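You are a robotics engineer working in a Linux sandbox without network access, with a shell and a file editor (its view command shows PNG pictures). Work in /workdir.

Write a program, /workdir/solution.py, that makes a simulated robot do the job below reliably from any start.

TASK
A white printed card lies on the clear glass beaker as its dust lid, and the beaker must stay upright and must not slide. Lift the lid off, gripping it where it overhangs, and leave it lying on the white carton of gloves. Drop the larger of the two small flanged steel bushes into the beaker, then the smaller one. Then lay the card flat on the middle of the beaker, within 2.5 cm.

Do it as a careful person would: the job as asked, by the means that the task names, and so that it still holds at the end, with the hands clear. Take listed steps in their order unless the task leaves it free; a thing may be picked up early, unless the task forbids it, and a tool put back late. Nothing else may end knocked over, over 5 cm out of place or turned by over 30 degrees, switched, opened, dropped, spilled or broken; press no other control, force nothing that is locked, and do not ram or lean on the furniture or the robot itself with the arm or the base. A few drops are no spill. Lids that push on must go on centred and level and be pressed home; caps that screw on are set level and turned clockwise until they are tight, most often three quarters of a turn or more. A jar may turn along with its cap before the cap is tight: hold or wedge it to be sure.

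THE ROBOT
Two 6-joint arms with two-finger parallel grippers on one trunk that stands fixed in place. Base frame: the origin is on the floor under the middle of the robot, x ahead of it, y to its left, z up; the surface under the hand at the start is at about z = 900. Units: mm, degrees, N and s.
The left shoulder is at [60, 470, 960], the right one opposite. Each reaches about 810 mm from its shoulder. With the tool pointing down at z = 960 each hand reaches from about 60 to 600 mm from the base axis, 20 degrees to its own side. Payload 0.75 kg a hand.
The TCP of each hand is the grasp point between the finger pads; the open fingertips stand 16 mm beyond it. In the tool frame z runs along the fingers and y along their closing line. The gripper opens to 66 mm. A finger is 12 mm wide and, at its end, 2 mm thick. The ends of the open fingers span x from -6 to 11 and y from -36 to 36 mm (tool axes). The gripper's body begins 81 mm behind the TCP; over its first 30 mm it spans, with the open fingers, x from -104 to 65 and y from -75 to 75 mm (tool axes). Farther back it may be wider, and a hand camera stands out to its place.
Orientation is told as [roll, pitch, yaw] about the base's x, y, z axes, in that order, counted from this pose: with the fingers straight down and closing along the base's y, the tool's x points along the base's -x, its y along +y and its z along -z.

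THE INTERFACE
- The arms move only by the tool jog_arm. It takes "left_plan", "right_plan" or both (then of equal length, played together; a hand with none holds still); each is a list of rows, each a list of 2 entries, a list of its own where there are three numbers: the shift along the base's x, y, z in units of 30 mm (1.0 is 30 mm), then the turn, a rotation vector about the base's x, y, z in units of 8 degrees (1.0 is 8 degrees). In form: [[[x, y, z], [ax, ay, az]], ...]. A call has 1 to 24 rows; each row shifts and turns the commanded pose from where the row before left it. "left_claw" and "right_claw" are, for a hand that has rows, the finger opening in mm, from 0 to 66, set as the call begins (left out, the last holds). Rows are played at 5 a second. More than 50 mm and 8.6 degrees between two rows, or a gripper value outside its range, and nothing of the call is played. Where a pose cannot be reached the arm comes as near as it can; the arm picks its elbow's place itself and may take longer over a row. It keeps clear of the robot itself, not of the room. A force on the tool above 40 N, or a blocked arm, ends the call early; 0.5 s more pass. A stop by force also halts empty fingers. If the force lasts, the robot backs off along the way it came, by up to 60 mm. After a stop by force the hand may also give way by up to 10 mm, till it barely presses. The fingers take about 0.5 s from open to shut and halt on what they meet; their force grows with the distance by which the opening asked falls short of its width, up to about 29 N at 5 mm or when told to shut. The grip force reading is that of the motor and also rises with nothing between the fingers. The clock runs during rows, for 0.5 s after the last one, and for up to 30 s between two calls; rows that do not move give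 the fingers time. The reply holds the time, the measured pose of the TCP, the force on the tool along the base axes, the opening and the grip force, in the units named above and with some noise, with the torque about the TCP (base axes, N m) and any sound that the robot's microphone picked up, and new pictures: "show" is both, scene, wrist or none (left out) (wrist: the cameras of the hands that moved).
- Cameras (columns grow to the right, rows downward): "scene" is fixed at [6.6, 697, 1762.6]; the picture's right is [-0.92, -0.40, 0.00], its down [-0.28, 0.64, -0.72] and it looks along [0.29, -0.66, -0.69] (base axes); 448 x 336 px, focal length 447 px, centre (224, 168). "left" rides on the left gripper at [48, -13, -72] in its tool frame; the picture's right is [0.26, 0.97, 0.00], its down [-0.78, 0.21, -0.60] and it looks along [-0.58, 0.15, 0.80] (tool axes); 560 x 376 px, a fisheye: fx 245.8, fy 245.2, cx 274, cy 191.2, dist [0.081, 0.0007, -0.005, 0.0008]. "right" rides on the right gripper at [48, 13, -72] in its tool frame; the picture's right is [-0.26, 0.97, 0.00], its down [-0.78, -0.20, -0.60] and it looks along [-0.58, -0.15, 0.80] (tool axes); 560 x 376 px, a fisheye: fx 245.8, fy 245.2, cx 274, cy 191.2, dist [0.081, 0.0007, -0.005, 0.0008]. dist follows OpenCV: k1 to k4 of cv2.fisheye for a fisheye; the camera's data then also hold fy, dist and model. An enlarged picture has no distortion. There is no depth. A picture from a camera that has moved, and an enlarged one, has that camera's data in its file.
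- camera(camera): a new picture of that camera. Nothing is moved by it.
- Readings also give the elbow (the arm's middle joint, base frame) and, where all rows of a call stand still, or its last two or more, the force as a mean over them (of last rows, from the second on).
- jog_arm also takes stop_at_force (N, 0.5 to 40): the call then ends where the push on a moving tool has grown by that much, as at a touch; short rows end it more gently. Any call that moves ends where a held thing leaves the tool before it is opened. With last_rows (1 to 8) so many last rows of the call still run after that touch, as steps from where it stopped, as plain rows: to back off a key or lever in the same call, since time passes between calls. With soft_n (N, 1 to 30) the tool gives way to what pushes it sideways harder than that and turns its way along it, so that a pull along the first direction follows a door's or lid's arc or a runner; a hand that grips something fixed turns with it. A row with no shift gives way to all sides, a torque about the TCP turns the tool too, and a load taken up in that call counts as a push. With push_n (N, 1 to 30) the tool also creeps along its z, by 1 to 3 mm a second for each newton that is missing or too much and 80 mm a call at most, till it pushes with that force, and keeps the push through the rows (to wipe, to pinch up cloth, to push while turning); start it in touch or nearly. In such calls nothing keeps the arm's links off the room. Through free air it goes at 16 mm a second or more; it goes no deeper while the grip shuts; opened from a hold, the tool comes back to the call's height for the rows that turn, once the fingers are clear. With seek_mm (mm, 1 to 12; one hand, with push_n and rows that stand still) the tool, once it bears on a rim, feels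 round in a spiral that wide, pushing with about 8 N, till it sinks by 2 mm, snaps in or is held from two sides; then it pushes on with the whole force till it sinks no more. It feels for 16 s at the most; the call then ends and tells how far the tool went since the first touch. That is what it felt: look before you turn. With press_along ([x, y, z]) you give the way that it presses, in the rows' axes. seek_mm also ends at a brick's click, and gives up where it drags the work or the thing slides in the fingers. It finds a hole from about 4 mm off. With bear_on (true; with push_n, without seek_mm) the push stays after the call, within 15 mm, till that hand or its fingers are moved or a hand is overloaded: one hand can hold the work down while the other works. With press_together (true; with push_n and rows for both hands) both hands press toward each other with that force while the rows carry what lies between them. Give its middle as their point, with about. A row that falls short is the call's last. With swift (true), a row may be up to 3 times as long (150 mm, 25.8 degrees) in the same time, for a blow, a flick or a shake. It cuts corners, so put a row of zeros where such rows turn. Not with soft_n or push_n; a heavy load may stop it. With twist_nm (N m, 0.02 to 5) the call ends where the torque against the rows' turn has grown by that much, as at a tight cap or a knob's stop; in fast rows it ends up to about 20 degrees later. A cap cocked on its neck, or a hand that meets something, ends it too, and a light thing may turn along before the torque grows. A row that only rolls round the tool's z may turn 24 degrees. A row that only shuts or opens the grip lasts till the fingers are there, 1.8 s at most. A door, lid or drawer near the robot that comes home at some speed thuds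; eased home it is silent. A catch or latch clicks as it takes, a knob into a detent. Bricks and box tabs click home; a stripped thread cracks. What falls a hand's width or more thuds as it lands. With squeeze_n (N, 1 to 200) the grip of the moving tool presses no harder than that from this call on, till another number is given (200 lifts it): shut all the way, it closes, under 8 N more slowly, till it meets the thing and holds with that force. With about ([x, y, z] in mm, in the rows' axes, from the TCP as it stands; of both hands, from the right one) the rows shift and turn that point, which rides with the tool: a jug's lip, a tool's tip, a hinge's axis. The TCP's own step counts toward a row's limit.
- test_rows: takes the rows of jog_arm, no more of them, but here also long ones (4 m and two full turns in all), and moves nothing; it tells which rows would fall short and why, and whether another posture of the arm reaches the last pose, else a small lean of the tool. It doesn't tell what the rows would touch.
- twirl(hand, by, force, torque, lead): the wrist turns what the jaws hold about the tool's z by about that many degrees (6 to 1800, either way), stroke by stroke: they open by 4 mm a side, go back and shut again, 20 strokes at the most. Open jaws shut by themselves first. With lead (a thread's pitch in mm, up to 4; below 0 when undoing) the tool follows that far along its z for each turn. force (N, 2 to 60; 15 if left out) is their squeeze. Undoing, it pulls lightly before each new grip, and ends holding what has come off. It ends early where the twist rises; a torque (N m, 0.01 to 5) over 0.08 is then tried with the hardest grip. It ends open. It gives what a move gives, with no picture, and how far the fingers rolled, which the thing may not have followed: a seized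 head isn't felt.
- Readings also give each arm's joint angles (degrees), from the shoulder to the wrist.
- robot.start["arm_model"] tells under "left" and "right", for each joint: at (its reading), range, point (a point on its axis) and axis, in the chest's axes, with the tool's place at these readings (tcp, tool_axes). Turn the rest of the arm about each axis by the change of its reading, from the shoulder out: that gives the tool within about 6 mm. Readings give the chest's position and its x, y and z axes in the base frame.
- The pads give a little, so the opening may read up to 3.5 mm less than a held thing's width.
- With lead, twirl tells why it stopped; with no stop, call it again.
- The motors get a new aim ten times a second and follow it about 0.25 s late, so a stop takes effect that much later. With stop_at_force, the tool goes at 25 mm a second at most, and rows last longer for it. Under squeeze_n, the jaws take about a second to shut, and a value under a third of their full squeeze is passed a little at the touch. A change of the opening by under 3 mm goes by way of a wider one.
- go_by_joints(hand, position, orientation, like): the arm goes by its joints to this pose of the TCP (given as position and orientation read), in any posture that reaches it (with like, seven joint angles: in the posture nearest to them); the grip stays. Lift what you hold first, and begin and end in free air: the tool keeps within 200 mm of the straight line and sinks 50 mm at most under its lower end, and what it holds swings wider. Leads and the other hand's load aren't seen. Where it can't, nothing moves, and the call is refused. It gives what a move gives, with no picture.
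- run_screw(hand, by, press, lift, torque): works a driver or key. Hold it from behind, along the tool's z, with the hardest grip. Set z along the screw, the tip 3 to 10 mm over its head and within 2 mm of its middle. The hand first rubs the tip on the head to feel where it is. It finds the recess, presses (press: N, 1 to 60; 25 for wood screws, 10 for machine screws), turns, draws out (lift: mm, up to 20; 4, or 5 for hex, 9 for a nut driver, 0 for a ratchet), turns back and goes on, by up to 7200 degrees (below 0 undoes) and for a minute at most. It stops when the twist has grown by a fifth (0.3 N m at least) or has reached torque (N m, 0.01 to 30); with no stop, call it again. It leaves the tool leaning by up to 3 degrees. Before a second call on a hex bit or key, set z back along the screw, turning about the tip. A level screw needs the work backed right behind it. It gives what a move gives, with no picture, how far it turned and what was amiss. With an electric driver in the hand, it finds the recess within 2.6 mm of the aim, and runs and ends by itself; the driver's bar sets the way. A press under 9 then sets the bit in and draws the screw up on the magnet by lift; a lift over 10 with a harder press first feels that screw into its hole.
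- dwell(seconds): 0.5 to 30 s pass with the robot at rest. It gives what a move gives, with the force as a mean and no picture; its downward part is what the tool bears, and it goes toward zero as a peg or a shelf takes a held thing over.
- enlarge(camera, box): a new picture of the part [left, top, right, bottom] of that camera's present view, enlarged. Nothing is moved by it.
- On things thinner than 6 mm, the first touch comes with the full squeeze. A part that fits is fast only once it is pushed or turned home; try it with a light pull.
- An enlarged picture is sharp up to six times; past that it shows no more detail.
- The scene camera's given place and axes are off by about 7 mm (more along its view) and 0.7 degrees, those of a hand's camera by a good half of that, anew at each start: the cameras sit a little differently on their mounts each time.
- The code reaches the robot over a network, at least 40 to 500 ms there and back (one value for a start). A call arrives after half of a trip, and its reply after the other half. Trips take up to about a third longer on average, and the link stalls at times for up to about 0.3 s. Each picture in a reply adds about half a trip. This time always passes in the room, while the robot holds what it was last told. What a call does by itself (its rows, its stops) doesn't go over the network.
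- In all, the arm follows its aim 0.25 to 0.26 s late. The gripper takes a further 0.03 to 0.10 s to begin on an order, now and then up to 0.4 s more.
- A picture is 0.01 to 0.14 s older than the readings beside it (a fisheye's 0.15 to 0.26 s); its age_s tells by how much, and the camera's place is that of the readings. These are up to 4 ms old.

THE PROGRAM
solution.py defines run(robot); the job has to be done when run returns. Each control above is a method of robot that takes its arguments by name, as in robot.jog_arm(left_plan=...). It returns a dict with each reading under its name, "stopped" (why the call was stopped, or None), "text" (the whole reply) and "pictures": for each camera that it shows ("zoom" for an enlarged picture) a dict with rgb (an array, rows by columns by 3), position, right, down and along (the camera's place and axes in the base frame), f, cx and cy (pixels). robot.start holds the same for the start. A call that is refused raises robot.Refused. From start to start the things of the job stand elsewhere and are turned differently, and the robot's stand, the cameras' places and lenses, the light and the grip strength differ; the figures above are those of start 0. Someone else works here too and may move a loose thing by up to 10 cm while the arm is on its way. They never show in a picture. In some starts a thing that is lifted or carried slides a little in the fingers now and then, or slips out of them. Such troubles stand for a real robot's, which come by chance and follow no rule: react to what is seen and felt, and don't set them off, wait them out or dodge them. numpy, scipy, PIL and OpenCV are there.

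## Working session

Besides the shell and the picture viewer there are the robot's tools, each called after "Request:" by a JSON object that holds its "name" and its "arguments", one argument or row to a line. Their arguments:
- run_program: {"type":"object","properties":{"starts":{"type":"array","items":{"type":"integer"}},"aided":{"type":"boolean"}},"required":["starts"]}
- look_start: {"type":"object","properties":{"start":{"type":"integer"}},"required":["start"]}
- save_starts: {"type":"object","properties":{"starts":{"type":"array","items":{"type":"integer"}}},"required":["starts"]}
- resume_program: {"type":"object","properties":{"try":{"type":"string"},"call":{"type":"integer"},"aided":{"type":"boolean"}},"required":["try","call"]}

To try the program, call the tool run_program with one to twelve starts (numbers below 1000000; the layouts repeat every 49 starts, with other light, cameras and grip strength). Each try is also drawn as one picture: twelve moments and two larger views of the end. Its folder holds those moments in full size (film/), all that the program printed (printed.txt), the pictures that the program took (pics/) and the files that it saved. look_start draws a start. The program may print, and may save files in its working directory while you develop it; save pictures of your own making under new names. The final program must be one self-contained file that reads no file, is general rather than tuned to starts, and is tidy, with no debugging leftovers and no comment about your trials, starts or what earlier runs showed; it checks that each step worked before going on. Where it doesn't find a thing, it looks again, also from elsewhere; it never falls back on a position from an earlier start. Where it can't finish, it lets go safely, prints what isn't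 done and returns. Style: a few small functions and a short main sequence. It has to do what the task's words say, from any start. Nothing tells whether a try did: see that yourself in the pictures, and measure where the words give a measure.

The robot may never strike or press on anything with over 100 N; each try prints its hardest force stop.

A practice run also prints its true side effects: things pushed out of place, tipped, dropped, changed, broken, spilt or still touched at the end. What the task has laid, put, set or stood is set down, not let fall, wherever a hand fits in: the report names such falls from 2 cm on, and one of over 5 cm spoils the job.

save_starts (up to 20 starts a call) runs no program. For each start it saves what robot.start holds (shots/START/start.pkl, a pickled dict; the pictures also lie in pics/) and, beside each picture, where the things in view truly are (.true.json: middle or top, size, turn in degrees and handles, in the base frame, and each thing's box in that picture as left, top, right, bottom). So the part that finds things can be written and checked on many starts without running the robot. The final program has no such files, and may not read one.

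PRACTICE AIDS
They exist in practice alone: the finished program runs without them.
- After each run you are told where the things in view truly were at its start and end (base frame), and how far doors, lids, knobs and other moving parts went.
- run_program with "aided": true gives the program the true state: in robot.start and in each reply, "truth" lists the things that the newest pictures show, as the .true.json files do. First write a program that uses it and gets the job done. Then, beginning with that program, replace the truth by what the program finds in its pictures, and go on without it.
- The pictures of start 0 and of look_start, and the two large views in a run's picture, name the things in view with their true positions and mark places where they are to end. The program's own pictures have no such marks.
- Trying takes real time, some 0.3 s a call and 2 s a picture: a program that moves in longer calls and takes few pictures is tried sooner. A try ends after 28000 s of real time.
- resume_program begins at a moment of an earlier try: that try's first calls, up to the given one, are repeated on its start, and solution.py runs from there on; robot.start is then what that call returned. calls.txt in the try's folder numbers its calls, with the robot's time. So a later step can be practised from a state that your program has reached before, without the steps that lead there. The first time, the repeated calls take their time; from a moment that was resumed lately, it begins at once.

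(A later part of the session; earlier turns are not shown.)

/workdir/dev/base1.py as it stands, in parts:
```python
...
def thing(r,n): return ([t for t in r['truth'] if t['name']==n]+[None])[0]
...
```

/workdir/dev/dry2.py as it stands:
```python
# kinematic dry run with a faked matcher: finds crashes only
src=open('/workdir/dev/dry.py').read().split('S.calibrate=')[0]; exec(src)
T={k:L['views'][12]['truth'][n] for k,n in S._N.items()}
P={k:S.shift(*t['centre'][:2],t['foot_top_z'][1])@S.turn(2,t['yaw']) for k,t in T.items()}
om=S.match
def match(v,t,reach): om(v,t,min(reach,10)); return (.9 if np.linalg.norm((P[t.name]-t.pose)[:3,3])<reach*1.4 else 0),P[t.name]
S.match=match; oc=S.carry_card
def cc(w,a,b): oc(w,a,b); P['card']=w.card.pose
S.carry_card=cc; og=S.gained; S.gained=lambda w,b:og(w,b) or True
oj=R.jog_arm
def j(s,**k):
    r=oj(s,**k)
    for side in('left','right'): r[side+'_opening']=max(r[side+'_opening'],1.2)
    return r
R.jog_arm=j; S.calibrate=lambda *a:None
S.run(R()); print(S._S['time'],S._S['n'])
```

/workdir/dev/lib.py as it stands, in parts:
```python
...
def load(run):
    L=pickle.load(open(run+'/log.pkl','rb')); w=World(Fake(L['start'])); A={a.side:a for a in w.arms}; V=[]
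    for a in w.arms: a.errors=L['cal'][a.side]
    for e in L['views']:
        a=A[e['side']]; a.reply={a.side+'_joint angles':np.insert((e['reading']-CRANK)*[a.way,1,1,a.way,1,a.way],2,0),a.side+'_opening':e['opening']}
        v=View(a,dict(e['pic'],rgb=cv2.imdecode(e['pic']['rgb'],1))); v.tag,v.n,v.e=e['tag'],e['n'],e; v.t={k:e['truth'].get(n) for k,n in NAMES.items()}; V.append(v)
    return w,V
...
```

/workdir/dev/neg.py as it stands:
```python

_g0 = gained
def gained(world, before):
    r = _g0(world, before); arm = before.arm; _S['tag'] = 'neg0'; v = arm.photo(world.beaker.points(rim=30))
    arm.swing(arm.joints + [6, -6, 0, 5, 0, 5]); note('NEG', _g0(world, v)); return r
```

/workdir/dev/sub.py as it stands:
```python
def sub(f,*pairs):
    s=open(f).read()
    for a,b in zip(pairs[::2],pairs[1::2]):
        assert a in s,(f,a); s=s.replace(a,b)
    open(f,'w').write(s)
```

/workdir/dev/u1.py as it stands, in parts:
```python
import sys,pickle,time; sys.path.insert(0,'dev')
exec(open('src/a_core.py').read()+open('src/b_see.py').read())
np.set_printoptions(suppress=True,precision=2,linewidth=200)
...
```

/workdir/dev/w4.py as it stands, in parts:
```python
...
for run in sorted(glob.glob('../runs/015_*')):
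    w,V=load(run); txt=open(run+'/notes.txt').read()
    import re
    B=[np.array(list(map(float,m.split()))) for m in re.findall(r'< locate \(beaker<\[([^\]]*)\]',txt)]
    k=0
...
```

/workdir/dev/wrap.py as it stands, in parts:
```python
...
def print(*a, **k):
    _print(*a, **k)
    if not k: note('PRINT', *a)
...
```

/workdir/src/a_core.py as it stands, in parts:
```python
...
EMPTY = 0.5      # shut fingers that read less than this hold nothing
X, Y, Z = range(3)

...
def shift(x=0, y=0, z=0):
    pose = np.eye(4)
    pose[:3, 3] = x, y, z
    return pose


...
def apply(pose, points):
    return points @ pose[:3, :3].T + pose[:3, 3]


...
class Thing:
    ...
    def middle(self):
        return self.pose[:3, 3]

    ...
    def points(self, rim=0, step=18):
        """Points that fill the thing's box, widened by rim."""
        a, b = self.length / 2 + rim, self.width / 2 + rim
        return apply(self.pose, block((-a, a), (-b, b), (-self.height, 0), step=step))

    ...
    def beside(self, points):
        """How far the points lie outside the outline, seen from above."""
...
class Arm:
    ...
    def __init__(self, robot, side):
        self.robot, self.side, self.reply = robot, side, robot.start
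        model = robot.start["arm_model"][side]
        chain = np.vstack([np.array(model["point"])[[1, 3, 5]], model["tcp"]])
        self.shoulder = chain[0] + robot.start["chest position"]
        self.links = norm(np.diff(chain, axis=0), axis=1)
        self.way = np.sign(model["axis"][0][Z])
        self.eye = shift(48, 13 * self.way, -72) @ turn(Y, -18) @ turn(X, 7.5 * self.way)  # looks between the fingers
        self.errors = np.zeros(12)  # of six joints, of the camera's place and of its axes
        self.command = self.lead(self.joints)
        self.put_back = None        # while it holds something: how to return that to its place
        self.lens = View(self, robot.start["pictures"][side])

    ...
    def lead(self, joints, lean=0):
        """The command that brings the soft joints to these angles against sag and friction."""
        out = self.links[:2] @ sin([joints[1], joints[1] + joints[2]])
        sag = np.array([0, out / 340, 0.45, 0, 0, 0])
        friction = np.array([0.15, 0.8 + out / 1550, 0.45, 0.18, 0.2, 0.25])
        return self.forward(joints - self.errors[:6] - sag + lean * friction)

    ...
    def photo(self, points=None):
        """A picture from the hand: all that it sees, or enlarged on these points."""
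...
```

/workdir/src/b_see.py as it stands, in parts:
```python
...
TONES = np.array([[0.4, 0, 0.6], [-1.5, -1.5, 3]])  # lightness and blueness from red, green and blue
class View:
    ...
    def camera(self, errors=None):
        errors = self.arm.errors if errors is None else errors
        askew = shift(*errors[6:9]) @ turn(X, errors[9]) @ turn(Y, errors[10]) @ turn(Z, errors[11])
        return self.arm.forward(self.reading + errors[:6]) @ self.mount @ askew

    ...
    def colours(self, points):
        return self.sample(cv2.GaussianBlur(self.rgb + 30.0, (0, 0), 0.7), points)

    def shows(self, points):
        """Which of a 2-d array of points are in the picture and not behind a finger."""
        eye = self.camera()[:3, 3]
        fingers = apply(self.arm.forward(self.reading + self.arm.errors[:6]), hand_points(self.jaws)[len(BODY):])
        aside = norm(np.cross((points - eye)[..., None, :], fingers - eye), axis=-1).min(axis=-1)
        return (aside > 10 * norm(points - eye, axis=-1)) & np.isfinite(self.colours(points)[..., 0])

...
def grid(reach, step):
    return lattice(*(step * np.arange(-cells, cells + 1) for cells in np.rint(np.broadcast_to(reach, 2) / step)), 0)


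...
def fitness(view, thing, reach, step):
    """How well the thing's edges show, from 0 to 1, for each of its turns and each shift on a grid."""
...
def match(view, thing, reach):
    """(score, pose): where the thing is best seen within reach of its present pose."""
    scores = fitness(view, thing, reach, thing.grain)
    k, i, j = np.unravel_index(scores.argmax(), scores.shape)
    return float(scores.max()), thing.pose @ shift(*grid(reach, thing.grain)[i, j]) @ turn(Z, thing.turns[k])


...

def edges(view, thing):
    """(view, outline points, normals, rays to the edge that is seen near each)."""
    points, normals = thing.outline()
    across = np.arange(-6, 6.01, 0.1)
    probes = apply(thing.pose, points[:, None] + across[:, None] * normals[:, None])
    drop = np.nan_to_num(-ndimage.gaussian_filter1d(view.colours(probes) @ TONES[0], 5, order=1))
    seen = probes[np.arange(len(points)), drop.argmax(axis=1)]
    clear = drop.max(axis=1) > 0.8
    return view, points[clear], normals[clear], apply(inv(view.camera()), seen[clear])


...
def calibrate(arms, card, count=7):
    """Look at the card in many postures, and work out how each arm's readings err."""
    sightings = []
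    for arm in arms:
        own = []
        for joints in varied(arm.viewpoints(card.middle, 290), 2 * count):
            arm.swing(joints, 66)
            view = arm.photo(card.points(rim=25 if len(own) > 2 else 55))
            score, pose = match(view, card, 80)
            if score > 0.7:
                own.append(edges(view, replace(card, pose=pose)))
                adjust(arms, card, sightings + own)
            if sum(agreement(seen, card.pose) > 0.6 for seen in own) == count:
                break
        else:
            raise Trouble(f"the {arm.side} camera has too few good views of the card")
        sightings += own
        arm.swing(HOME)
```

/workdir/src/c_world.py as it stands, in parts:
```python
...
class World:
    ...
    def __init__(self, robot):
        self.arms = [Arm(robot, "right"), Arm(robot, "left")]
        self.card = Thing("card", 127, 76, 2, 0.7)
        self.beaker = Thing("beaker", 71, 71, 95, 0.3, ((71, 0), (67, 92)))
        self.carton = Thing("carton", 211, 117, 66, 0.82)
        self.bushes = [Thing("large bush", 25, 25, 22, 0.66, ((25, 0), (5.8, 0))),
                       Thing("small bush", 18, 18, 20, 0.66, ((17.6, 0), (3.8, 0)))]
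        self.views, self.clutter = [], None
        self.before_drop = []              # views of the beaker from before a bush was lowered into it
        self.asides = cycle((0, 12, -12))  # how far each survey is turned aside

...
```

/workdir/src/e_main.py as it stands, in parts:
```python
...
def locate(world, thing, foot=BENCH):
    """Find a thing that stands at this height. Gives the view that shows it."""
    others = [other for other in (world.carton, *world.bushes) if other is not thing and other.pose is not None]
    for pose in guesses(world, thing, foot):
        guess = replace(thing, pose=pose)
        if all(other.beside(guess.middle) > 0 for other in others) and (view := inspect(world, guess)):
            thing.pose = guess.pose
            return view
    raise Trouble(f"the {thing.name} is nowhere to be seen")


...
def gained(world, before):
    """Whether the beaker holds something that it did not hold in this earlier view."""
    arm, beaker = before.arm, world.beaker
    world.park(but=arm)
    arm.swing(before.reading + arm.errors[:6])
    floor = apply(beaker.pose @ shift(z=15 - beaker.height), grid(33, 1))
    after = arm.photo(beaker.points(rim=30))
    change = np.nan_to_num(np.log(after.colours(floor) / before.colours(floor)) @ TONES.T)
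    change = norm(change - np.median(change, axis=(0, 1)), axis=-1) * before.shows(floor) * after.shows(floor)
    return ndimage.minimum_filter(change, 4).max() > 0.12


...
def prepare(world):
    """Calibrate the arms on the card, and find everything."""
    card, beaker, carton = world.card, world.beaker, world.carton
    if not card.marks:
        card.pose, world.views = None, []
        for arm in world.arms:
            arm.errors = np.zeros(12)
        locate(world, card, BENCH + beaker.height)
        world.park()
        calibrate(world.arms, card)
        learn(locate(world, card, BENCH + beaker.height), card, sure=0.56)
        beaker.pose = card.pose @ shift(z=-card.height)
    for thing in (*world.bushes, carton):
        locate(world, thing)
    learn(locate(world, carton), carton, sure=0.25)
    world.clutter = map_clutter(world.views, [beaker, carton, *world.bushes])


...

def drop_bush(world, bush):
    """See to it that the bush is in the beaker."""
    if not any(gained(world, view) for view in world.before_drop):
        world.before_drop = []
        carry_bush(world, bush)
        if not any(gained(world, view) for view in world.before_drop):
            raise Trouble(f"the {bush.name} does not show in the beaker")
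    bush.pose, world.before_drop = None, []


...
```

View /workdir/dev/m.png

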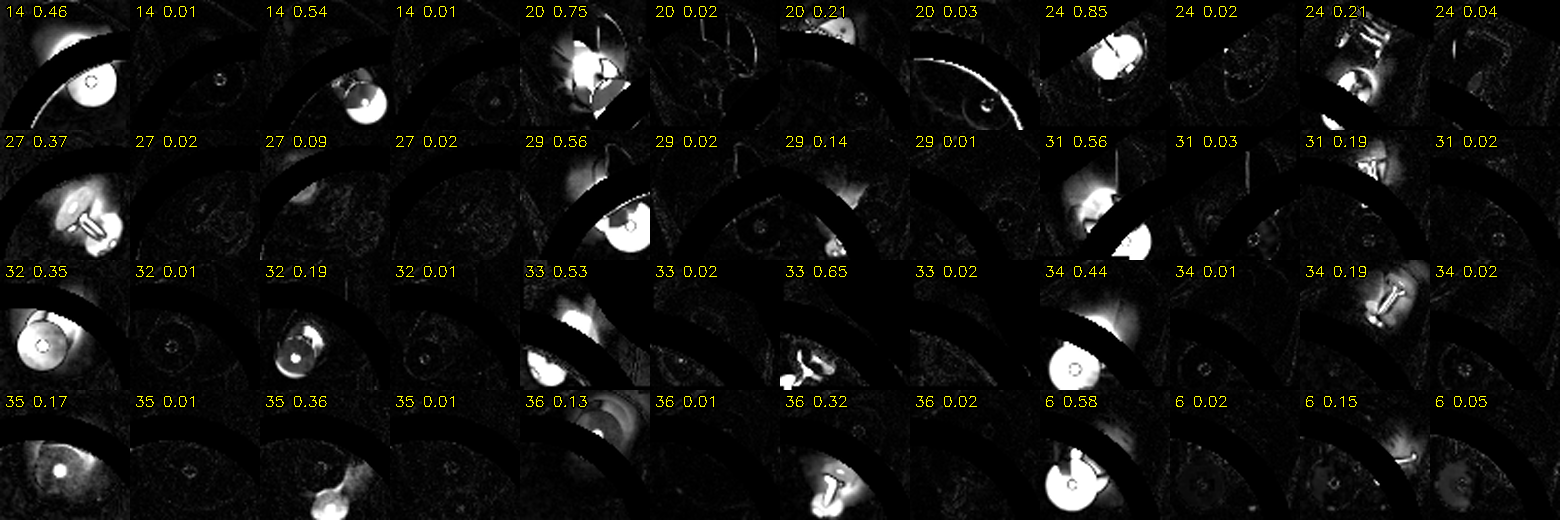

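```bash
cd /workdir/dev && cat sub.py && cat > /tmp/e.py <<'E'
import sys; sys.path.insert(0,'/workdir/dev')
from sub import sub
import os; os.chdir('/workdir')
sub('src/b_see.py','''    scores = fitness(view, thing, reach, thing.grain)
    k, i, j = np.unravel_index(scores.argmax(), scores.shape)
    return float(scores.max()), thing.pose @ shift(''','''    poses = [shift(z=off) @ thing.pose for off in range(-view.arm.doubt, view.arm.doubt + 1, 10)]
    scores = np.array([fitness(view, replace(thing, pose=pose), reach, thing.grain) for pose in poses])
    level, k, i, j = np.unravel_index(scores.argmax(), scores.shape)
    return float(scores.max()), poses[level] @ shift(''',
'if score > 0.7:','if score > 0.8:',
'''        sightings += own
''','''        sightings += own
        arm.doubt = 0
''')
sub('src/a_core.py','''        self.command = self.lead(self.joints)
        self.put_back = None  ''','''        self.doubt = DOUBT
        self.command = self.lead(self.joints)
        self.put_back = None  ''',
'''X, Y, Z = range(3)''','''DOUBT = 40       # to an arm that is not calibrated, things may seem this much higher or lower than they are
X, Y, Z = range(3)''')
sub('src/c_world.py','127, 76, 2, 0.7)','127, 76, 2, 0.87)')
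sub('src/e_main.py','''            thing.pose = guess.pose
''','''            thing.pose = shift(z=foot + thing.height - guess.middle[Z]) @ guess.pose
''','''            arm.errors = np.zeros(12)''','''            arm.errors, arm.doubt = np.zeros(12), DOUBT''',
'''    floor = apply(beaker.pose @ shift(z=15 - beaker.height), grid(33, 1))
    after = arm.photo(beaker.points(rim=30))
    change = np.nan_to_num(np.log(after.colours(floor) / before.colours(floor)) @ TONES.T)
    change = norm(change - np.median(change, axis=(0, 1)), axis=-1) * before.shows(floor) * after.shows(floor)
    return ndimage.minimum_filter(change, 4).max() > 0.12
''','''    after = arm.photo(beaker.points(rim=30))
    floor, eye = apply(beaker.pose @ shift(z=15 - beaker.height), grid(33, 1)), after.camera()[:3, 3]
    mouth = eye + (floor - eye) * (beaker.middle - eye)[Z] / (floor - eye)[..., Z:]
    return (change(before, after, floor) * (abs(beaker.beside(mouth)) > 5)).max() > 0.07
''')
sub('src/b_see.py','''def edges(view, thing):''','''def change(before, after, points):
    """How much two views differ on a grid of points, leaving aside the light, slight shifts and thin lines."""
    old, new = (np.log(view.colours(points)) @ TONES.T for view in (before, after))
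    new -= np.nanmedian(new - old, axis=(0, 1))
    excess = new - np.clip(new, ndimage.minimum_filter(old, (5, 5, 1)), ndimage.maximum_filter(old, (5, 5, 1)))
    return ndimage.minimum_filter(np.nan_to_num(norm(excess, axis=-1)) * before.shows(points) * after.shows(points), 4)


def edges(view, thing):''')
E
python /tmp/e.py && cat > w5.py <<'E'
from lib import *
import re
R=[]
for run in sorted(glob.glob(sys.argv[1])):
    w,V=load(run); txt=open(run+'/notes.txt').read()
    B=[np.array(list(map(float,m.split()))) for m in re.findall(r'< locate \(beaker<\[([^\]]*)\]',txt)]
    for i,v in enumerate(V):
        if v.tag=='neg0' and V[i-1].tag!='neg0':
            beaker=replace(w.beaker,pose=shift(*B[0]))
            j=max(k for k in range(i) if V[k].tag.startswith('drop_bush')); r=[]
            for before,after in ((V[j],V[i-1]),(v,V[i+1])):
                floor, eye = apply(beaker.pose @ shift(z=15 - beaker.height), grid(33, 1)), after.camera()[:3, 3]
                mouth = eye + (floor - eye) * (beaker.middle - eye)[Z] / (floor - eye)[..., Z:]
                r.append((change(before, after, floor) * (abs(beaker.beside(mouth)) > 5)).max())
            R.append(r)
R=np.array(R); np.set_printoptions(precision=3); print('pos',np.sort(R[:,0]),'neg',np.sort(R[:,1])[::-1],sep='\n')
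E
python w5.py '../runs/015_*'
```

```text
def sub(f,*pairs):
    s=open(f).read()
    for a,b in zip(pairs[::2],pairs[1::2]):
        assert a in s,(f,a); s=s.replace(a,b)
    open(f,'w').write(s)
pos
[0.061 0.123 0.161 0.163 0.174 0.227 0.228 0.317 0.335 0.361 0.399 0.457 0.544 0.551 0.556 0.56  0.562 0.595 0.597 0.638 0.692 0.718 0.834 0.97 ]
neg
[0.056 0.036 0.017 0.015 0.007 0.004 0.003 0.002 0.    0.    0.    0.    0.    0.    0.    0.    0.    0.    0.    0.    0.    0.    0.    0.   ]
```

```bash
cd /workdir && sed -i 's/> 5)).max() > 0.07/> 5)).max() > 0.05/' src/e_main.py && cat src/?_*.py dev/wrap.py dev/neg.py > solution.py && cd dev && timeout 500 python dry2.py runs/012_start9 2>&1 | tail -8
```

```text
Done.
427.399999999999 176
```

Request:
{"name": "run_program", "arguments": {
  "starts": [49,50,51,52,53,54,56,57,58,59,60,61],
  "aided": true
}}

```text
start 49: the program ran to its end; ended at 545 s after 204 calls; force stops 0; side effects: none; picture: runs/016_start49/film.png
truly, at the start (base frame, mm): batch card middle [490.0, -25.0, 996.0], turned 93.0 degrees; box of nitrile gloves middle [404.0, -339.0, 933.0], turned 161.0 degrees; large flanged bush middle [284.0, -19.0, 911.0], turned -169.0 degrees; lab beaker middle [488.0, -25.0, 947.0], turned 3.0 degrees; small flanged bush middle [275.0, 35.0, 910.0], turned 1.0 degrees; bench brush middle [400.0, 610.0, 917.0], turned 175.0 degrees; green pass bin middle [328.0, 300.0, 927.0], turned 90.0 degrees; ink pad middle [603.0, 405.0, 908.0], turned -90.0 degrees; cleaning sponge middle [570.0, 610.0, 916.0]; green circuit board middle [584.0, -195.0, 910.0], turned 94.0 degrees; green circuit board middle [584.0, -269.0, 910.0], turned 93.0 degrees; green circuit board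 middle [584.0, -121.0, 910.0], turned 86.0 degrees; small silver module middle [583.0, -367.0, 918.0], turned 93.0 degrees; blue board tray middle [613.0, -195.0, 904.0], turned 90.0 degrees; shims drawer middle [392.0, -265.0, 763.0], slid to 0.0 (shut 0.0, open 340.0)
truly, at the end (base frame, mm): batch card middle [492.0, -23.0, 996.0], turned 93.0 degrees; box of nitrile gloves middle [404.0, -339.0, 933.0], turned 161.0 degrees; large flanged bush middle [501.0, -21.0, 915.0], turned 162.0 degrees; lab beaker middle [489.0, -24.0, 947.0], turned 3.0 degrees; small flanged bush middle [478.0, -12.0, 913.0], turned -113.0 degrees; green pass bin middle [328.0, 300.0, 927.0], turned 90.0 degrees; small silver module middle [583.0, -477.0, 918.0], turned 89.0 degrees; small silver module middle [583.0, -422.0, 918.0], turned 91.0 degrees; small silver module middle [583.0, -532.0, 918.0], turned 87.0 degrees; small silver module middle [583.0, -367.0, 918.0], turned 93.0 degrees; ink pad middle [603.0, 405.0, 908.0], turned -90.0 degrees; black module tray middle [613.0, -450.0, 906.0], turned 90.0 degrees; small silver module middle [643.0, -477.0, 918.0], turned 90.0 degrees; small silver module middle [643.0, -422.0, 918.0], turned 92.0 degrees; small silver module middle [643.0, -532.0, 918.0], turned 88.0 degrees
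truly, parts that move: shims drawer slides from 0 (shut) to 340 (open) mm: 0 at the start, 0 to 0 on the way, 0 at the end; bench scale tare button slides from 0 (shut) to 2 (open) mm: -0 at the start, -0 to -0 on the way, -0 at the end; gauge plunger slides from 0 (shut) to 20 (open) mm: -0 at the start, -0 to -0 on the way, -0 at the end; tools drawer slides from 0 (shut) to 340 (open) mm: 0 at the start, 0 to 0 on the way, 0 at the end; marking press lever turns from 0 (shut) to 80 (open) degrees: -0 at the start, -0 to -0 on the way, -0 at the end; press ram slides from -1 (shut) to 52 (open) mm: -0 at the start, -0 to -0 on the way, -0 at the end
Done.

start 50: the program ran to its end; ended at 778 s after 282 calls; force stops 0; side effects: beaker was pushed out of place; beaker is still touched; picture: runs/016_start50/film.png
truly, at the start (base frame, mm): batch card middle [437.0, -50.0, 996.0], turned 180.0 degrees; box of nitrile gloves middle [387.0, -337.0, 933.0], turned -2.0 degrees; large flanged bush middle [252.0, -72.0, 911.0], turned -3.0 degrees; lab beaker middle [437.0, -52.0, 947.0], turned 90.0 degrees; small flanged bush middle [346.0, -17.0, 910.0], turned 109.0 degrees; green pass bin middle [287.0, 350.0, 927.0], turned 90.0 degrees; ink pad middle [562.0, 455.0, 908.0], turned -90.0 degrees; bench brush middle [400.0, 660.0, 917.0], turned 175.0 degrees; cleaning sponge middle [570.0, 660.0, 916.0]; rubber stamp middle [627.0, 295.0, 936.0], turned 94.0 degrees; green circuit board middle [543.0, -219.0, 910.0], turned 93.0 degrees; green circuit board middle [543.0, -145.0, 910.0], turned 94.0 degrees; small silver module middle [542.0, -318.0, 918.0], turned 93.0 degrees; bench scale tare button middle [686.0, 375.0, 919.0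], slid to -0.0 (shut 0.0, open 2.0); green circuit board middle [543.0, -71.0, 910.0], turned 86.0 degrees; red reject bin middle [522.0, 180.0, 927.0], turned 90.0 degrees
truly, at the end (base frame, mm): batch card middle [382.0, -369.0, 967.0], turned -132.0 degrees; box of nitrile gloves middle [387.0, -337.0, 933.0], turned -2.0 degrees; large flanged bush middle [354.0, -468.0, 1157.0], turned -58.0 degrees; lab beaker middle [341.0, -467.0, 1189.0], turned 42.0 degrees; small flanged bush middle [344.0, -468.0, 1178.0], turned 82.0 degrees; green pass bin middle [287.0, 350.0, 927.0], turned 90.0 degrees; small silver module middle [542.0, -483.0, 918.0], turned 87.0 degrees; small silver module middle [542.0, -428.0, 918.0], turned 89.0 degrees; ink pad middle [562.0, 455.0, 908.0], turned -90.0 degrees; small silver module middle [542.0, -373.0, 918.0], turned 91.0 degrees; small silver module middle [542.0, -318.0, 918.0], turned 93.0 degrees; black module tray middle [572.0, -400.0, 906.0], turned 90.0 degrees; small silver module middle [602.0, -483.0, 918.0], turned 88.0 degrees; small silver module middle [602.0, -428.0, 918.0], turned 90.0 degrees; small silver module middle [602.0, -373.0, 918.0], turned 92.0 degrees; rubber stamp middle [627.0, 295.0, 936.0], turned 94.0 degrees
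truly, parts that move: bench scale tare button slides from 0 (shut) to 2 (open) mm: -0 at the start, -0 to -0 on the way, -0 at the end; gauge plunger slides from 0 (shut) to 20 (open) mm: -0 at the start, -0 to -0 on the way, -0 at the end; tools drawer slides from 0 (shut) to 340 (open) mm: 0 at the start, 0 to 0 on the way, 0 at the end; press ram slides from -1 (shut) to 52 (open) mm: -0 at the start, -0 to -0 on the way, -0 at the end; marking press lever turns from 0 (shut) to 80 (open) degrees: -0 at the start, -0 to -0 on the way, -0 at the end; shims drawer slides from 0 (shut) to 340 (open) mm: 0 at the start, 0 to 0 on the way, 0 at the end; spares drawer slides from 0 (shut) to 340 (open) mm: 0 at the start, 0 to 0 on the way, 0 at the end; green test key slides from 0 (shut) to 4 (open) mm: -0 at the start, -0 to -0 on the way, -0 at the end
Trouble: the small bush does not show in the beaker
Trouble: neither arm can take the small bush to the beaker
Trouble: the right arm is 26 mm off its path
Trouble: the right arm is 26 mm off its path
Not done: drop the small bush into the beaker; lay the card on the middle of the beaker

start 51: the program ran to its end; ended at 585 s after 217 calls; force stops 0; side effects: none; picture: runs/016_start51/film.png
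truly, at the start (base frame, mm): batch card middle [451.0, -50.0, 996.0], turned 180.0 degrees; box of nitrile gloves middle [388.0, -239.0, 933.0], turned 157.0 degrees; large flanged bush middle [331.0, -42.0, 911.0], turned -125.0 degrees; lab beaker middle [451.0, -52.0, 947.0], turned 90.0 degrees; small flanged bush middle [248.0, -5.0, 910.0], turned -115.0 degrees; green pass bin middle [301.0, 350.0, 927.0], turned 90.0 degrees; bench brush middle [400.0, 660.0, 917.0], turned 175.0 degrees; ink pad middle [576.0, 455.0, 908.0], turned -90.0 degrees; green circuit board middle [557.0, -145.0, 910.0], turned 94.0 degrees; green circuit board middle [557.0, -219.0, 910.0], turned 93.0 degrees; green circuit board middle [557.0, -71.0, 910.0], turned 86.0 degrees; small silver module middle [556.0, -318.0, 918.0], turned 93.0 degrees; blue board tray middle [586.0, -145.0, 904.0], turned 90.0 degrees; small silver module middle [556.0, -373.0, 918.0], turned 91.0 degrees; green circuit board middle [615.0, -145.0, 910.0], turned 91.0 degrees; cleaning sponge middle [570.0, 660.0, 916.0]
truly, at the end (base frame, mm): batch card middle [454.0, -52.0, 996.0], turned 179.0 degrees; box of nitrile gloves middle [388.0, -239.0, 933.0], turned 157.0 degrees; large flanged bush middle [451.0, -45.0, 915.0], turned -117.0 degrees; lab beaker middle [451.0, -52.0, 947.0], turned 90.0 degrees; small flanged bush middle [456.0, -44.0, 937.0], turned -137.0 degrees; green pass bin middle [301.0, 350.0, 927.0], turned 90.0 degrees; small silver module middle [556.0, -483.0, 918.0], turned 87.0 degrees; small silver module middle [556.0, -428.0, 918.0], turned 89.0 degrees; small silver module middle [556.0, -373.0, 918.0], turned 91.0 degrees; ink pad middle [576.0, 455.0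, 908.0], turned -90.0 degrees; small silver module middle [556.0, -318.0, 918.0], turned 93.0 degrees; black module tray middle [586.0, -400.0, 906.0], turned 90.0 degrees; small silver module middle [616.0, -483.0, 918.0], turned 88.0 degrees; small silver module middle [616.0, -428.0, 918.0], turned 90.0 degrees; small silver module middle [616.0, -373.0, 918.0], turned 92.0 degrees
truly, parts that move: shims drawer slides from 0 (shut) to 340 (open) mm: 0 at the start, 0 to 0 on the way, 0 at the end; bench scale tare button slides from 0 (shut) to 2 (open) mm: -0 at the start, -0 to -0 on the way, -0 at the end; gauge plunger slides from 0 (shut) to 20 (open) mm: -0 at the start, -0 to -0 on the way, -0 at the end; tools drawer slides from 0 (shut) to 340 (open) mm: 0 at the start, 0 to 0 on the way, 0 at the end; marking press lever turns from 0 (shut) to 80 (open) degrees: -0 at the start, -0 to -0 on the way, -0 at the end; press ram slides from -1 (shut) to 52 (open) mm: -0 at the start, -0 to -0 on the way, -0 at the end; spares drawer slides from 0 (shut) to 340 (open) mm: 0 at the start, 0 to 0 on the way, 0 at the end; packing drawer slides from 0 (shut) to 340 (open) mm: 0 at the start, 0 to 0 on the way, 0 at the end
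Done.

start 52: the program ran to its end; ended at 666 s after 231 calls; force stops 0; side effects: none; picture: runs/016_start52/film.png
truly, at the start (base frame, mm): batch card middle [531.0, 50.0, 996.0], turned -180.0 degrees; box of nitrile gloves middle [425.0, -252.0, 933.0], turned -87.0 degrees; large flanged bush middle [454.0, 11.0, 911.0], turned 180.0 degrees; lab beaker middle [531.0, 48.0, 947.0], turned 90.0 degrees; small flanged bush middle [336.0, 235.0, 910.0], turned 158.0 degrees; green pass bin middle [381.0, 450.0, 927.0], turned 90.0 degrees; bench brush middle [500.0, 760.0, 917.0], turned 175.0 degrees; ink pad middle [656.0, 555.0, 908.0], turned -90.0 degrees
truly, at the end (base frame, mm): batch card middle [572.0, 122.0, 996.0], turned -165.0 degrees; box of nitrile gloves middle [425.0, -252.0, 933.0], turned -87.0 degrees; large flanged bush middle [588.0, 112.0, 915.0], turned -164.0 degrees; lab beaker middle [572.0, 117.0, 947.0], turned 100.0 degrees; small flanged bush middle [571.0, 128.0, 914.0], turned 129.0 degrees; green pass bin middle [381.0, 450.0, 927.0], turned 90.0 degrees; ink pad middle [656.0, 555.0, 908.0], turned -90.0 degrees; small silver module middle [636.0, -382.0, 918.0], turned 87.0 degrees; red reject bin middle [616.0, 280.0, 927.0], turned 90.0 degrees; bench brush middle [500.0, 760.0, 917.0], turned 175.0 degrees
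truly, parts that move: tools drawer slides from 0 (shut) to 340 (open) mm: 0 at the start, 0 to 0 on the way, 0 at the end; bench scale tare button slides from 0 (shut) to 2 (open) mm: -0 at the start, -0 to -0 on the way, -0 at the end; marking press lever turns from 0 (shut) to 80 (open) degrees: -0 at the start, -0 to -0 on the way, -0 at the end; shims drawer slides from 0 (shut) to 340 (open) mm: 0 at the start, 0 to 0 on the way, 0 at the end; press ram slides from -1 (shut) to 52 (open) mm: -0 at the start, -0 to -0 on the way, -0 at the end; spares drawer slides from 0 (shut) to 340 (open) mm: 0 at the start, 0 to 0 on the way, 0 at the end; gauge plunger slides from 0 (shut) to 20 (open) mm: -0 at the start, -0 to -0 on the way, -0 at the end; packing drawer slides from 0 (shut) to 340 (open) mm: 0 at the start, 0 to 0 on the way, 0 at the end
Trouble: the beaker is no longer where it was
Done.

start 53: the program ran to its end; ended at 802 s after 253 calls; force stops 0; side effects: none; picture: runs/016_start53/film.png
truly, at the start (base frame, mm): batch card middle [580.0, 43.0, 996.0], turned 119.0 degrees; box of nitrile gloves middle [442.0, -388.0, 933.0], turned -64.0 degrees; large flanged bush middle [373.0, 66.0, 911.0], turned 52.0 degrees; lab beaker middle [578.0, 42.0, 947.0], turned 29.0 degrees; small flanged bush middle [412.0, -37.0, 910.0], turned -161.0 degrees; green pass bin middle [400.0, 350.0, 927.0], turned 90.0 degrees; bench brush middle [500.0, 660.0, 917.0], turned 175.0 degrees; ink pad middle [675.0, 455.0, 908.0], turned -90.0 degrees
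truly, at the end (base frame, mm): batch card middle [582.0, 45.0, 996.0], turned 118.0 degrees; box of nitrile gloves middle [442.0, -388.0, 933.0], turned -64.0 degrees; large flanged bush middle [563.0, 37.0, 915.0], turned -153.0 degrees; lab beaker middle [578.0, 42.0, 947.0], turned 29.0 degrees; small flanged bush middle [587.0, 42.0, 913.0], turned -98.0 degrees; green pass bin middle [400.0, 350.0, 927.0], turned 90.0 degrees; bench brush middle [500.0, 660.0, 917.0], turned 175.0 degrees; small silver module middle [655.0, -483.0, 918.0], turned 87.0 degrees; small silver module middle [655.0, -428.0, 918.0], turned 89.0 degrees; ink pad middle [675.0, 455.0, 908.0], turned -90.0 degrees
truly, parts that move: tools drawer slides from 0 (shut) to 340 (open) mm: 0 at the start, 0 to 0 on the way, 0 at the end; bench scale tare button slides from 0 (shut) to 2 (open) mm: -0 at the start, -0 to -0 on the way, -0 at the end; marking press lever turns from 0 (shut) to 80 (open) degrees: -0 at the start, -0 to -0 on the way, -0 at the end; press ram slides from -1 (shut) to 52 (open) mm: -0 at the start, -0 to -0 on the way, -0 at the end; shims drawer slides from 0 (shut) to 340 (open) mm: 0 at the start, 0 to 0 on the way, 0 at the end; gauge plunger slides from 0 (shut) to 20 (open) mm: -0 at the start, -0 to -0 on the way, -0 at the end; spares drawer slides from 0 (shut) to 340 (open) mm: 0 at the start, 0 to 0 on the way, 0 at the end; packing drawer slides from 0 (shut) to 340 (open) mm: 0 at the start, 0 to 0 on the way, 0 at the end
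Trouble: the small bush is no longer where it was
Done.

start 54: the program ran to its end; ended at 657 s after 229 calls; force stops 0; side effects: none; picture: runs/016_start54/film.png
truly, at the start (base frame, mm): batch card middle [525.0, -88.0, 996.0], turned 157.0 degrees; box of nitrile gloves middle [375.0, -290.0, 933.0], turned 98.0 degrees; large flanged bush middle [411.0, 14.0, 911.0], turned 6.0 degrees; lab beaker middle [524.0, -90.0, 947.0], turned 67.0 degrees; small flanged bush middle [318.0, -79.0, 910.0], turned 33.0 degrees; green pass bin middle [369.0, 350.0, 927.0], turned 90.0 degrees; bench brush middle [450.0, 660.0, 917.0], turned 175.0 degrees; ink pad middle [644.0, 455.0, 908.0], turned -90.0 degrees; green circuit board middle [625.0, -219.0, 910.0], turned 93.0 degrees
truly, at the end (base frame, mm): batch card middle [521.0, -89.0, 996.0], turned 156.0 degrees; box of nitrile gloves middle [375.0, -290.0, 933.0], turned 98.0 degrees; large flanged bush middle [515.0, -98.0, 915.0], turned -8.0 degrees; lab beaker middle [524.0, -90.0, 947.0], turned 67.0 degrees; small flanged bush middle [527.0, -85.0, 916.0], turned 10.0 degrees; green pass bin middle [369.0, 350.0, 927.0], turned 90.0 degrees; ink pad middle [644.0, 455.0, 908.0], turned -90.0 degrees; small silver module middle [624.0, -483.0, 918.0], turned 87.0 degrees; small silver module middle [624.0, -428.0, 918.0], turned 89.0 degrees; small silver module middle [624.0, -373.0, 918.0], turned 91.0 degrees
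truly, parts that move: tools drawer slides from 0 (shut) to 340 (open) mm: 0 at the start, 0 to 0 on the way, 0 at the end; bench scale tare button slides from 0 (shut) to 2 (open) mm: -0 at the start, -0 to -0 on the way, -0 at the end; gauge plunger slides from 0 (shut) to 20 (open) mm: -0 at the start, -0 to -0 on the way, -0 at the end; shims drawer slides from 0 (shut) to 340 (open) mm: 0 at the start, 0 to 0 on the way, 0 at the end; marking press lever turns from 0 (shut) to 80 (open) degrees: -0 at the start, -0 to -0 on the way, -0 at the end; press ram slides from -1 (shut) to 52 (open) mm: -0 at the start, -0 to -0 on the way, -0 at the end; spares drawer slides from 0 (shut) to 340 (open) mm: 0 at the start, 0 to 0 on the way, 0 at the end; packing drawer slides from 0 (shut) to 340 (open) mm: 0 at the start, 0 to 0 on the way, 0 at the end
Trouble: the large bush is no longer where it was
Done.

start 56: the program ran to its end; ended at 643 s after 223 calls; force stops 0; side effects: none; picture: runs/016_start56/film.png
truly, at the start (base frame, mm): batch card middle [447.0, -50.0, 996.0], turned -180.0 degrees; box of nitrile gloves middle [421.0, -246.0, 933.0], turned -103.0 degrees; large flanged bush middle [235.0, -136.0, 911.0], turned -29.0 degrees; lab beaker middle [447.0, -52.0, 947.0], turned 90.0 degrees; small flanged bush middle [292.0, -125.0, 910.0], turned 88.0 degrees; green pass bin middle [297.0, 350.0, 927.0], turned 90.0 degrees; bench brush middle [400.0, 660.0, 917.0], turned 175.0 degrees; ink pad middle [572.0, 455.0, 908.0], turned -90.0 degrees; small silver module middle [552.0, -317.0, 918.0], turned 93.0 degrees; small silver module middle [552.0, -372.0, 918.0], turned 91.0 degrees; green circuit board middle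 [553.0, -219.0, 910.0], turned 93.0 degrees; small silver module middle [552.0, -427.0, 918.0], turned 89.0 degrees; cleaning sponge middle [570.0, 660.0, 916.0]; black module tray middle [582.0, -400.0, 906.0], turned 90.0 degrees; small silver module middle [552.0, -482.0, 918.0], turned 87.0 degrees; small silver module middle [612.0, -372.0, 918.0], turned 92.0 degrees
truly, at the end (base frame, mm): batch card middle [448.0, -51.0, 996.0], turned 179.0 degrees; box of nitrile gloves middle [421.0, -246.0, 933.0], turned -103.0 degrees; large flanged bush middle [447.0, -43.0, 915.0], turned -50.0 degrees; lab beaker middle [448.0, -50.0, 947.0], turned 90.0 degrees; small flanged bush middle [464.0, -38.0, 934.0], turned 103.0 degrees; green pass bin middle [297.0, 350.0, 927.0], turned 90.0 degrees; bench brush middle [400.0, 660.0, 917.0], turned 175.0 degrees; small silver module middle [552.0, -482.0, 918.0], turned 87.0 degrees; small silver module middle [552.0, -427.0, 918.0], turned 89.0 degrees; ink pad middle [572.0, 455.0, 908.0], turned -90.0 degrees; small silver module middle [552.0, -372.0, 918.0], turned 91.0 degrees; small silver module middle [552.0, -317.0, 918.0], turned 93.0 degrees; black module tray middle [582.0, -400.0, 906.0], turned 90.0 degrees; small silver module middle [612.0, -482.0, 918.0], turned 88.0 degrees; small silver module middle [612.0, -427.0, 918.0], turned 90.0 degrees; small silver module middle [612.0, -372.0, 918.0], turned 92.0 degrees
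truly, parts that move: shims drawer slides from 0 (shut) to 340 (open) mm: 0 at the start, 0 to 0 on the way, 0 at the end; tools drawer slides from 0 (shut) to 340 (open) mm: 0 at the start, 0 to 0 on the way, 0 at the end; bench scale tare button slides from 0 (shut) to 2 (open) mm: -0 at the start, -0 to -0 on the way, -0 at the end; gauge plunger slides from 0 (shut) to 20 (open) mm: -0 at the start, -0 to -0 on the way, -0 at the end; marking press lever turns from 0 (shut) to 80 (open) degrees: -0 at the start, -0 to -0 on the way, -0 at the end; press ram slides from -1 (shut) to 52 (open) mm: -0 at the start, -0 to -0 on the way, -0 at the end; spares drawer slides from 0 (shut) to 340 (open) mm: 0 at the start, 0 to 0 on the way, 0 at the end
Trouble: the small bush is no longer where it was
Done.

start 57: the program ran to its end; ended at 566 s after 216 calls; force stops 0; side effects: none; picture: runs/016_start57/film.png
truly, at the start (base frame, mm): batch card middle [572.0, -36.0, 996.0], turned 164.0 degrees; box of nitrile gloves middle [440.0, -373.0, 933.0], turned 45.0 degrees; large flanged bush middle [308.0, -155.0, 911.0], turned -166.0 degrees; lab beaker middle [572.0, -38.0, 947.0], turned 74.0 degrees; small flanged bush middle [473.0, -33.0, 910.0], turned -151.0 degrees; bench brush middle [400.0, 610.0, 917.0], turned 175.0 degrees; green pass bin middle [407.0, 300.0, 927.0], turned 90.0 degrees; cleaning sponge middle [570.0, 610.0, 916.0]; shims drawer middle [392.0, -265.0, 763.0], slid to 0.0 (shut 0.0, open 340.0)
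truly, at the end (base frame, mm): batch card middle [575.0, -37.0, 996.0], turned 163.0 degrees; box of nitrile gloves middle [440.0, -373.0, 933.0], turned 45.0 degrees; large flanged bush middle [586.0, -26.0, 915.0], turned -174.0 degrees; lab beaker middle [572.0, -38.0, 947.0], turned 74.0 degrees; small flanged bush middle [560.0, -46.0, 913.0], turned 126.0 degrees; green pass bin middle [407.0, 300.0, 927.0], turned 90.0 degrees; small silver module middle [662.0, -478.0, 918.0], turned 89.0 degrees; small silver module middle [662.0, -423.0, 918.0], turned 91.0 degrees
truly, parts that move: shims drawer slides from 0 (shut) to 340 (open) mm: 0 at the start, 0 to 0 on the way, 0 at the end; gauge plunger slides from 0 (shut) to 20 (open) mm: -0 at the start, -0 to -0 on the way, -0 at the end; height gauge slide slides from 0 (shut) to 80 (open) mm: 80 at the start, 80 to 80 on the way, 80 at the end; bench scale tare button slides from 0 (shut) to 2 (open) mm: -0 at the start, -0 to -0 on the way, -0 at the end; flux remover spray trigger turns from 0 (shut) to 20 (open) degrees: -0 at the start, -0 to -0 on the way, -0 at the end; marking press lever turns from 0 (shut) to 80 (open) degrees: -0 at the start, -0 to -0 on the way, -0 at the end; tools drawer slides from 0 (shut) to 340 (open) mm: 0 at the start, 0 to 0 on the way, 0 at the end; press ram slides from -1 (shut) to 52 (open) mm: -0 at the start, -0 to -0 on the way, -0 at the end
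Done.

start 58: the program ran to its end; ended at 657 s after 245 calls; force stops 0; side effects: none; picture: runs/016_start58/film.png
truly, at the start (base frame, mm): batch card middle [446.0, -50.0, 996.0], turned 180.0 degrees; box of nitrile gloves middle [311.0, -259.0, 933.0], turned 178.0 degrees; large flanged bush middle [320.0, -107.0, 911.0], turned 138.0 degrees; lab beaker middle [446.0, -52.0, 947.0], turned 90.0 degrees; small flanged bush middle [375.0, 48.0, 910.0], turned 98.0 degrees; green pass bin middle [296.0, 350.0, 927.0], turned 90.0 degrees; bench brush middle [400.0, 660.0, 917.0], turned 175.0 degrees; ink pad middle [571.0, 455.0, 908.0], turned -90.0 degrees; green circuit board middle [552.0, -219.0, 910.0], turned 93.0 degrees; green circuit board middle [552.0, -145.0, 910.0], turned 94.0 degrees; small silver module middle [551.0, -318.0, 918.0], turned 93.0 degrees; green circuit board middle [552.0, -71.0, 910.0], turned 86.0 degrees; small silver module middle [551.0, -373.0, 918.0], turned 91.0 degrees; blue board tray middle [581.0, -145.0, 904.0], turned 90.0 degrees; cleaning sponge middle [570.0, 660.0, 916.0]; green circuit board middle [610.0, -145.0, 910.0], turned 91.0 degrees
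truly, at the end (base frame, mm): batch card middle [447.0, -48.0, 996.0], turned 164.0 degrees; box of nitrile gloves middle [311.0, -259.0, 933.0], turned 178.0 degrees; large flanged bush middle [449.0, -34.0, 916.0], turned 159.0 degrees; lab beaker middle [447.0, -51.0, 947.0], turned 90.0 degrees; small flanged bush middle [439.0, -59.0, 914.0], turned 86.0 degrees; green pass bin middle [296.0, 350.0, 927.0], turned 90.0 degrees; bench brush middle [400.0, 660.0, 917.0], turned 175.0 degrees; small silver module middle [551.0, -483.0, 918.0], turned 87.0 degrees; small silver module middle [551.0, -428.0, 918.0], turned 89.0 degrees; small silver module middle [551.0, -373.0, 918.0], turned 91.0 degrees; ink pad middle [571.0, 455.0, 908.0], turned -90.0 degrees; small silver module middle [551.0, -318.0, 918.0], turned 93.0 degrees; black module tray middle [581.0, -400.0, 906.0], turned 90.0 degrees; small silver module middle [611.0, -483.0, 918.0], turned 88.0 degrees; small silver module middle [611.0, -428.0, 918.0], turned 90.0 degrees; small silver module middle [611.0, -373.0, 918.0], turned 92.0 degrees
truly, parts that move: shims drawer slides from 0 (shut) to 340 (open) mm: 0 at the start, 0 to 0 on the way, 0 at the end; tools drawer slides from 0 (shut) to 340 (open) mm: 0 at the start, 0 to 0 on the way, 0 at the end; bench scale tare button slides from 0 (shut) to 2 (open) mm: -0 at the start, -0 to -0 on the way, -0 at the end; gauge plunger slides from 0 (shut) to 20 (open) mm: -0 at the start, -0 to -0 on the way, -0 at the end; marking press lever turns from 0 (shut) to 80 (open) degrees: -0 at the start, -0 to -0 on the way, -0 at the end; height gauge slide slides from 0 (shut) to 80 (open) mm: 80 at the start, 80 to 80 on the way, 80 at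 the end; spares drawer slides from 0 (shut) to 340 (open) mm: 0 at the start, 0 to 0 on the way, 0 at the end; packing drawer slides from 0 (shut) to 340 (open) mm: 0 at the start, 0 to 0 on the way, 0 at the end
Trouble: the card does not lie squarely on the beaker
Done.

start 59: the program ran to its end; ended at 587 s after 209 calls; force stops 0; side effects: none; picture: runs/016_start59/film.png
truly, at the start (base frame, mm): batch card middle [612.0, 251.0, 996.0], turned -51.0 degrees; box of nitrile gloves middle [465.0, -178.0, 933.0], turned 30.0 degrees; large flanged bush middle [260.0, 73.0, 911.0], turned -74.0 degrees; lab beaker middle [613.0, 252.0, 947.0], turned -140.0 degrees; small flanged bush middle [277.0, 248.0, 910.0], turned 22.0 degrees; green pass bin middle [402.0, 550.0, 927.0], turned 90.0 degrees
truly, at the end (base frame, mm): batch card middle [610.0, 250.0, 996.0], turned -51.0 degrees; box of nitrile gloves middle [465.0, -178.0, 933.0], turned 30.0 degrees; large flanged bush middle [617.0, 243.0, 915.0], turned -7.0 degrees; lab beaker middle [614.0, 252.0, 947.0], turned -140.0 degrees; green pass bin middle [402.0, 550.0, 927.0], turned 90.0 degrees; red reject bin middle [637.0, 380.0, 927.0], turned 90.0 degrees; white setting block middle [649.0, -680.0, 964.0], turned 90.0 degrees
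truly, parts that move: red emergency stop slides from 0 (shut) to 8 (open) mm: 0 at the start, 0 to 0 on the way, 0 at the end; white reset key slides from 0 (shut) to 4 (open) mm: -0 at the start, -0 to -0 on the way, -0 at the end; yellow insulation key slides from 0 (shut) to 4 (open) mm: -0 at the start, -0 to -0 on the way, -0 at the end; tools drawer slides from 0 (shut) to 340 (open) mm: 0 at the start, 0 to 0 on the way, 0 at the end; marking press lever turns from 0 (shut) to 80 (open) degrees: -0 at the start, -0 to -0 on the way, -0 at the end; press ram slides from -1 (shut) to 52 (open) mm: -0 at the start, -0 to -0 on the way, -0 at the end; gauge plunger slides from 0 (shut) to 20 (open) mm: -0 at the start, -0 to -0 on the way, -0 at the end; height gauge slide slides from 0 (shut) to 80 (open) mm: 80 at the start, 80 to 80 on the way, 80 at the end
Done.

start 60: the program ran to its end; ended at 693 s after 234 calls; force stops 0; side effects: none; picture: runs/016_start60/film.png
truly, at the start (base frame, mm): batch card middle [532.0, 4.0, 996.0], turned -168.0 degrees; box of nitrile gloves middle [327.0, -332.0, 933.0], turned 133.0 degrees; large flanged bush middle [310.0, -150.0, 911.0], turned -98.0 degrees; lab beaker middle [532.0, 2.0, 947.0], turned 102.0 degrees; small flanged bush middle [277.0, 82.0, 910.0], turned -36.0 degrees; bench brush middle [400.0, 610.0, 917.0], turned 175.0 degrees; green pass bin middle [286.0, 300.0, 927.0], turned 90.0 degrees; green circuit board middle [542.0, -195.0, 910.0], turned 94.0 degrees; ink pad middle [561.0, 405.0, 908.0], turned -90.0 degrees; green circuit board middle [542.0, -121.0, 910.0], turned 86.0 degrees; green circuit board middle [542.0, -269.0, 910.0], turned 93.0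 degrees; blue board tray middle [571.0, -195.0, 904.0], turned 90.0 degrees; cleaning sponge middle [570.0, 610.0, 916.0]; small silver module middle [541.0, -368.0, 918.0], turned 93.0 degrees; green circuit board middle [600.0, -195.0, 910.0], turned 91.0 degrees; green circuit board middle [600.0, -121.0, 910.0], turned 92.0 degrees
truly, at the end (base frame, mm): batch card middle [538.0, 9.0, 996.0], turned -168.0 degrees; box of nitrile gloves middle [327.0, -332.0, 933.0], turned 133.0 degrees; large flanged bush middle [544.0, 15.0, 915.0], turned -105.0 degrees; lab beaker middle [532.0, 2.0, 947.0], turned 102.0 degrees; small flanged bush middle [544.0, -12.0, 914.0], turned -30.0 degrees; bench brush middle [400.0, 610.0, 917.0], turned 175.0 degrees; green pass bin middle [286.0, 300.0, 927.0], turned 90.0 degrees; small silver module middle [541.0, -478.0, 918.0], turned 89.0 degrees; ink pad middle [561.0, 405.0, 908.0], turned -90.0 degrees; small silver module middle [541.0, -423.0, 918.0], turned 91.0 degrees; small silver module middle [541.0, -533.0, 918.0], turned 87.0 degrees; small silver module middle [541.0, -368.0, 918.0], turned 93.0 degrees; black module tray middle [571.0, -450.0, 906.0], turned 90.0 degrees; small silver module middle [601.0, -478.0, 918.0], turned 90.0 degrees; small silver module middle [601.0, -423.0, 918.0], turned 92.0 degrees; small silver module middle [601.0, -533.0, 918.0], turned 88.0 degrees
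truly, parts that move: bench scale tare button slides from 0 (shut) to 2 (open) mm: -0 at the start, -0 to -0 on the way, -0 at the end; gauge plunger slides from 0 (shut) to 20 (open) mm: -0 at the start, -0 to -0 on the way, -0 at the end; tools drawer slides from 0 (shut) to 340 (open) mm: 0 at the start, 0 to 0 on the way, 0 at the end; marking press lever turns from 0 (shut) to 80 (open) degrees: -0 at the start, -0 to -0 on the way, -0 at the end; press ram slides from -1 (shut) to 52 (open) mm: -0 at the start, -0 to -0 on the way, -0 at the end; height gauge slide slides from 0 (shut) to 80 (open) mm: 80 at the start, 80 to 80 on the way, 80 at the end
Done.

start 61: the program ran to its end; ended at 561 s after 211 calls; force stops 0; side effects: none; picture: runs/016_start61/film.png
truly, at the start (base frame, mm): batch card middle [550.0, -51.0, 996.0], turned -20.0 degrees; box of nitrile gloves middle [481.0, -251.0, 933.0], turned -111.0 degrees; large flanged bush middle [359.0, -87.0, 911.0], turned -158.0 degrees; lab beaker middle [551.0, -49.0, 947.0], turned -110.0 degrees; small flanged bush middle [323.0, 104.0, 910.0], turned 74.0 degrees; green pass bin middle [432.0, 350.0, 927.0], turned 90.0 degrees; bench brush middle [450.0, 660.0, 917.0], turned 175.0 degrees
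truly, at the end (base frame, mm): batch card middle [552.0, -50.0, 996.0], turned -21.0 degrees; box of nitrile gloves middle [481.0, -251.0, 933.0], turned -111.0 degrees; large flanged bush middle [558.0, -45.0, 916.0], turned 164.0 degrees; lab beaker middle [551.0, -48.0, 947.0], turned -110.0 degrees; small flanged bush middle [538.0, -37.0, 913.0], turned -12.0 degrees; green pass bin middle [432.0, 350.0, 927.0], turned 90.0 degrees
truly, parts that move: shims drawer slides from 0 (shut) to 340 (open) mm: 0 at the start, 0 to 0 on the way, 0 at the end; tools drawer slides from 0 (shut) to 340 (open) mm: 0 at the start, 0 to 0 on the way, 0 at the end; gauge plunger slides from 0 (shut) to 20 (open) mm: -0 at the start, -0 to -0 on the way, -0 at the end; marking press lever turns from 0 (shut) to 80 (open) degrees: -0 at the start, -0 to -0 on the way, -0 at the end; press ram slides from -1 (shut) to 52 (open) mm: -0 at the start, -0 to -0 on the way, -0 at the end; spares drawer slides from 0 (shut) to 340 (open) mm: 0 at the start, 0 to 0 on the way, 0 at the end; packing drawer slides from 0 (shut) to 340 (open) mm: 0 at the start, 0 to 0 on the way, 0 at the end
Done.
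```

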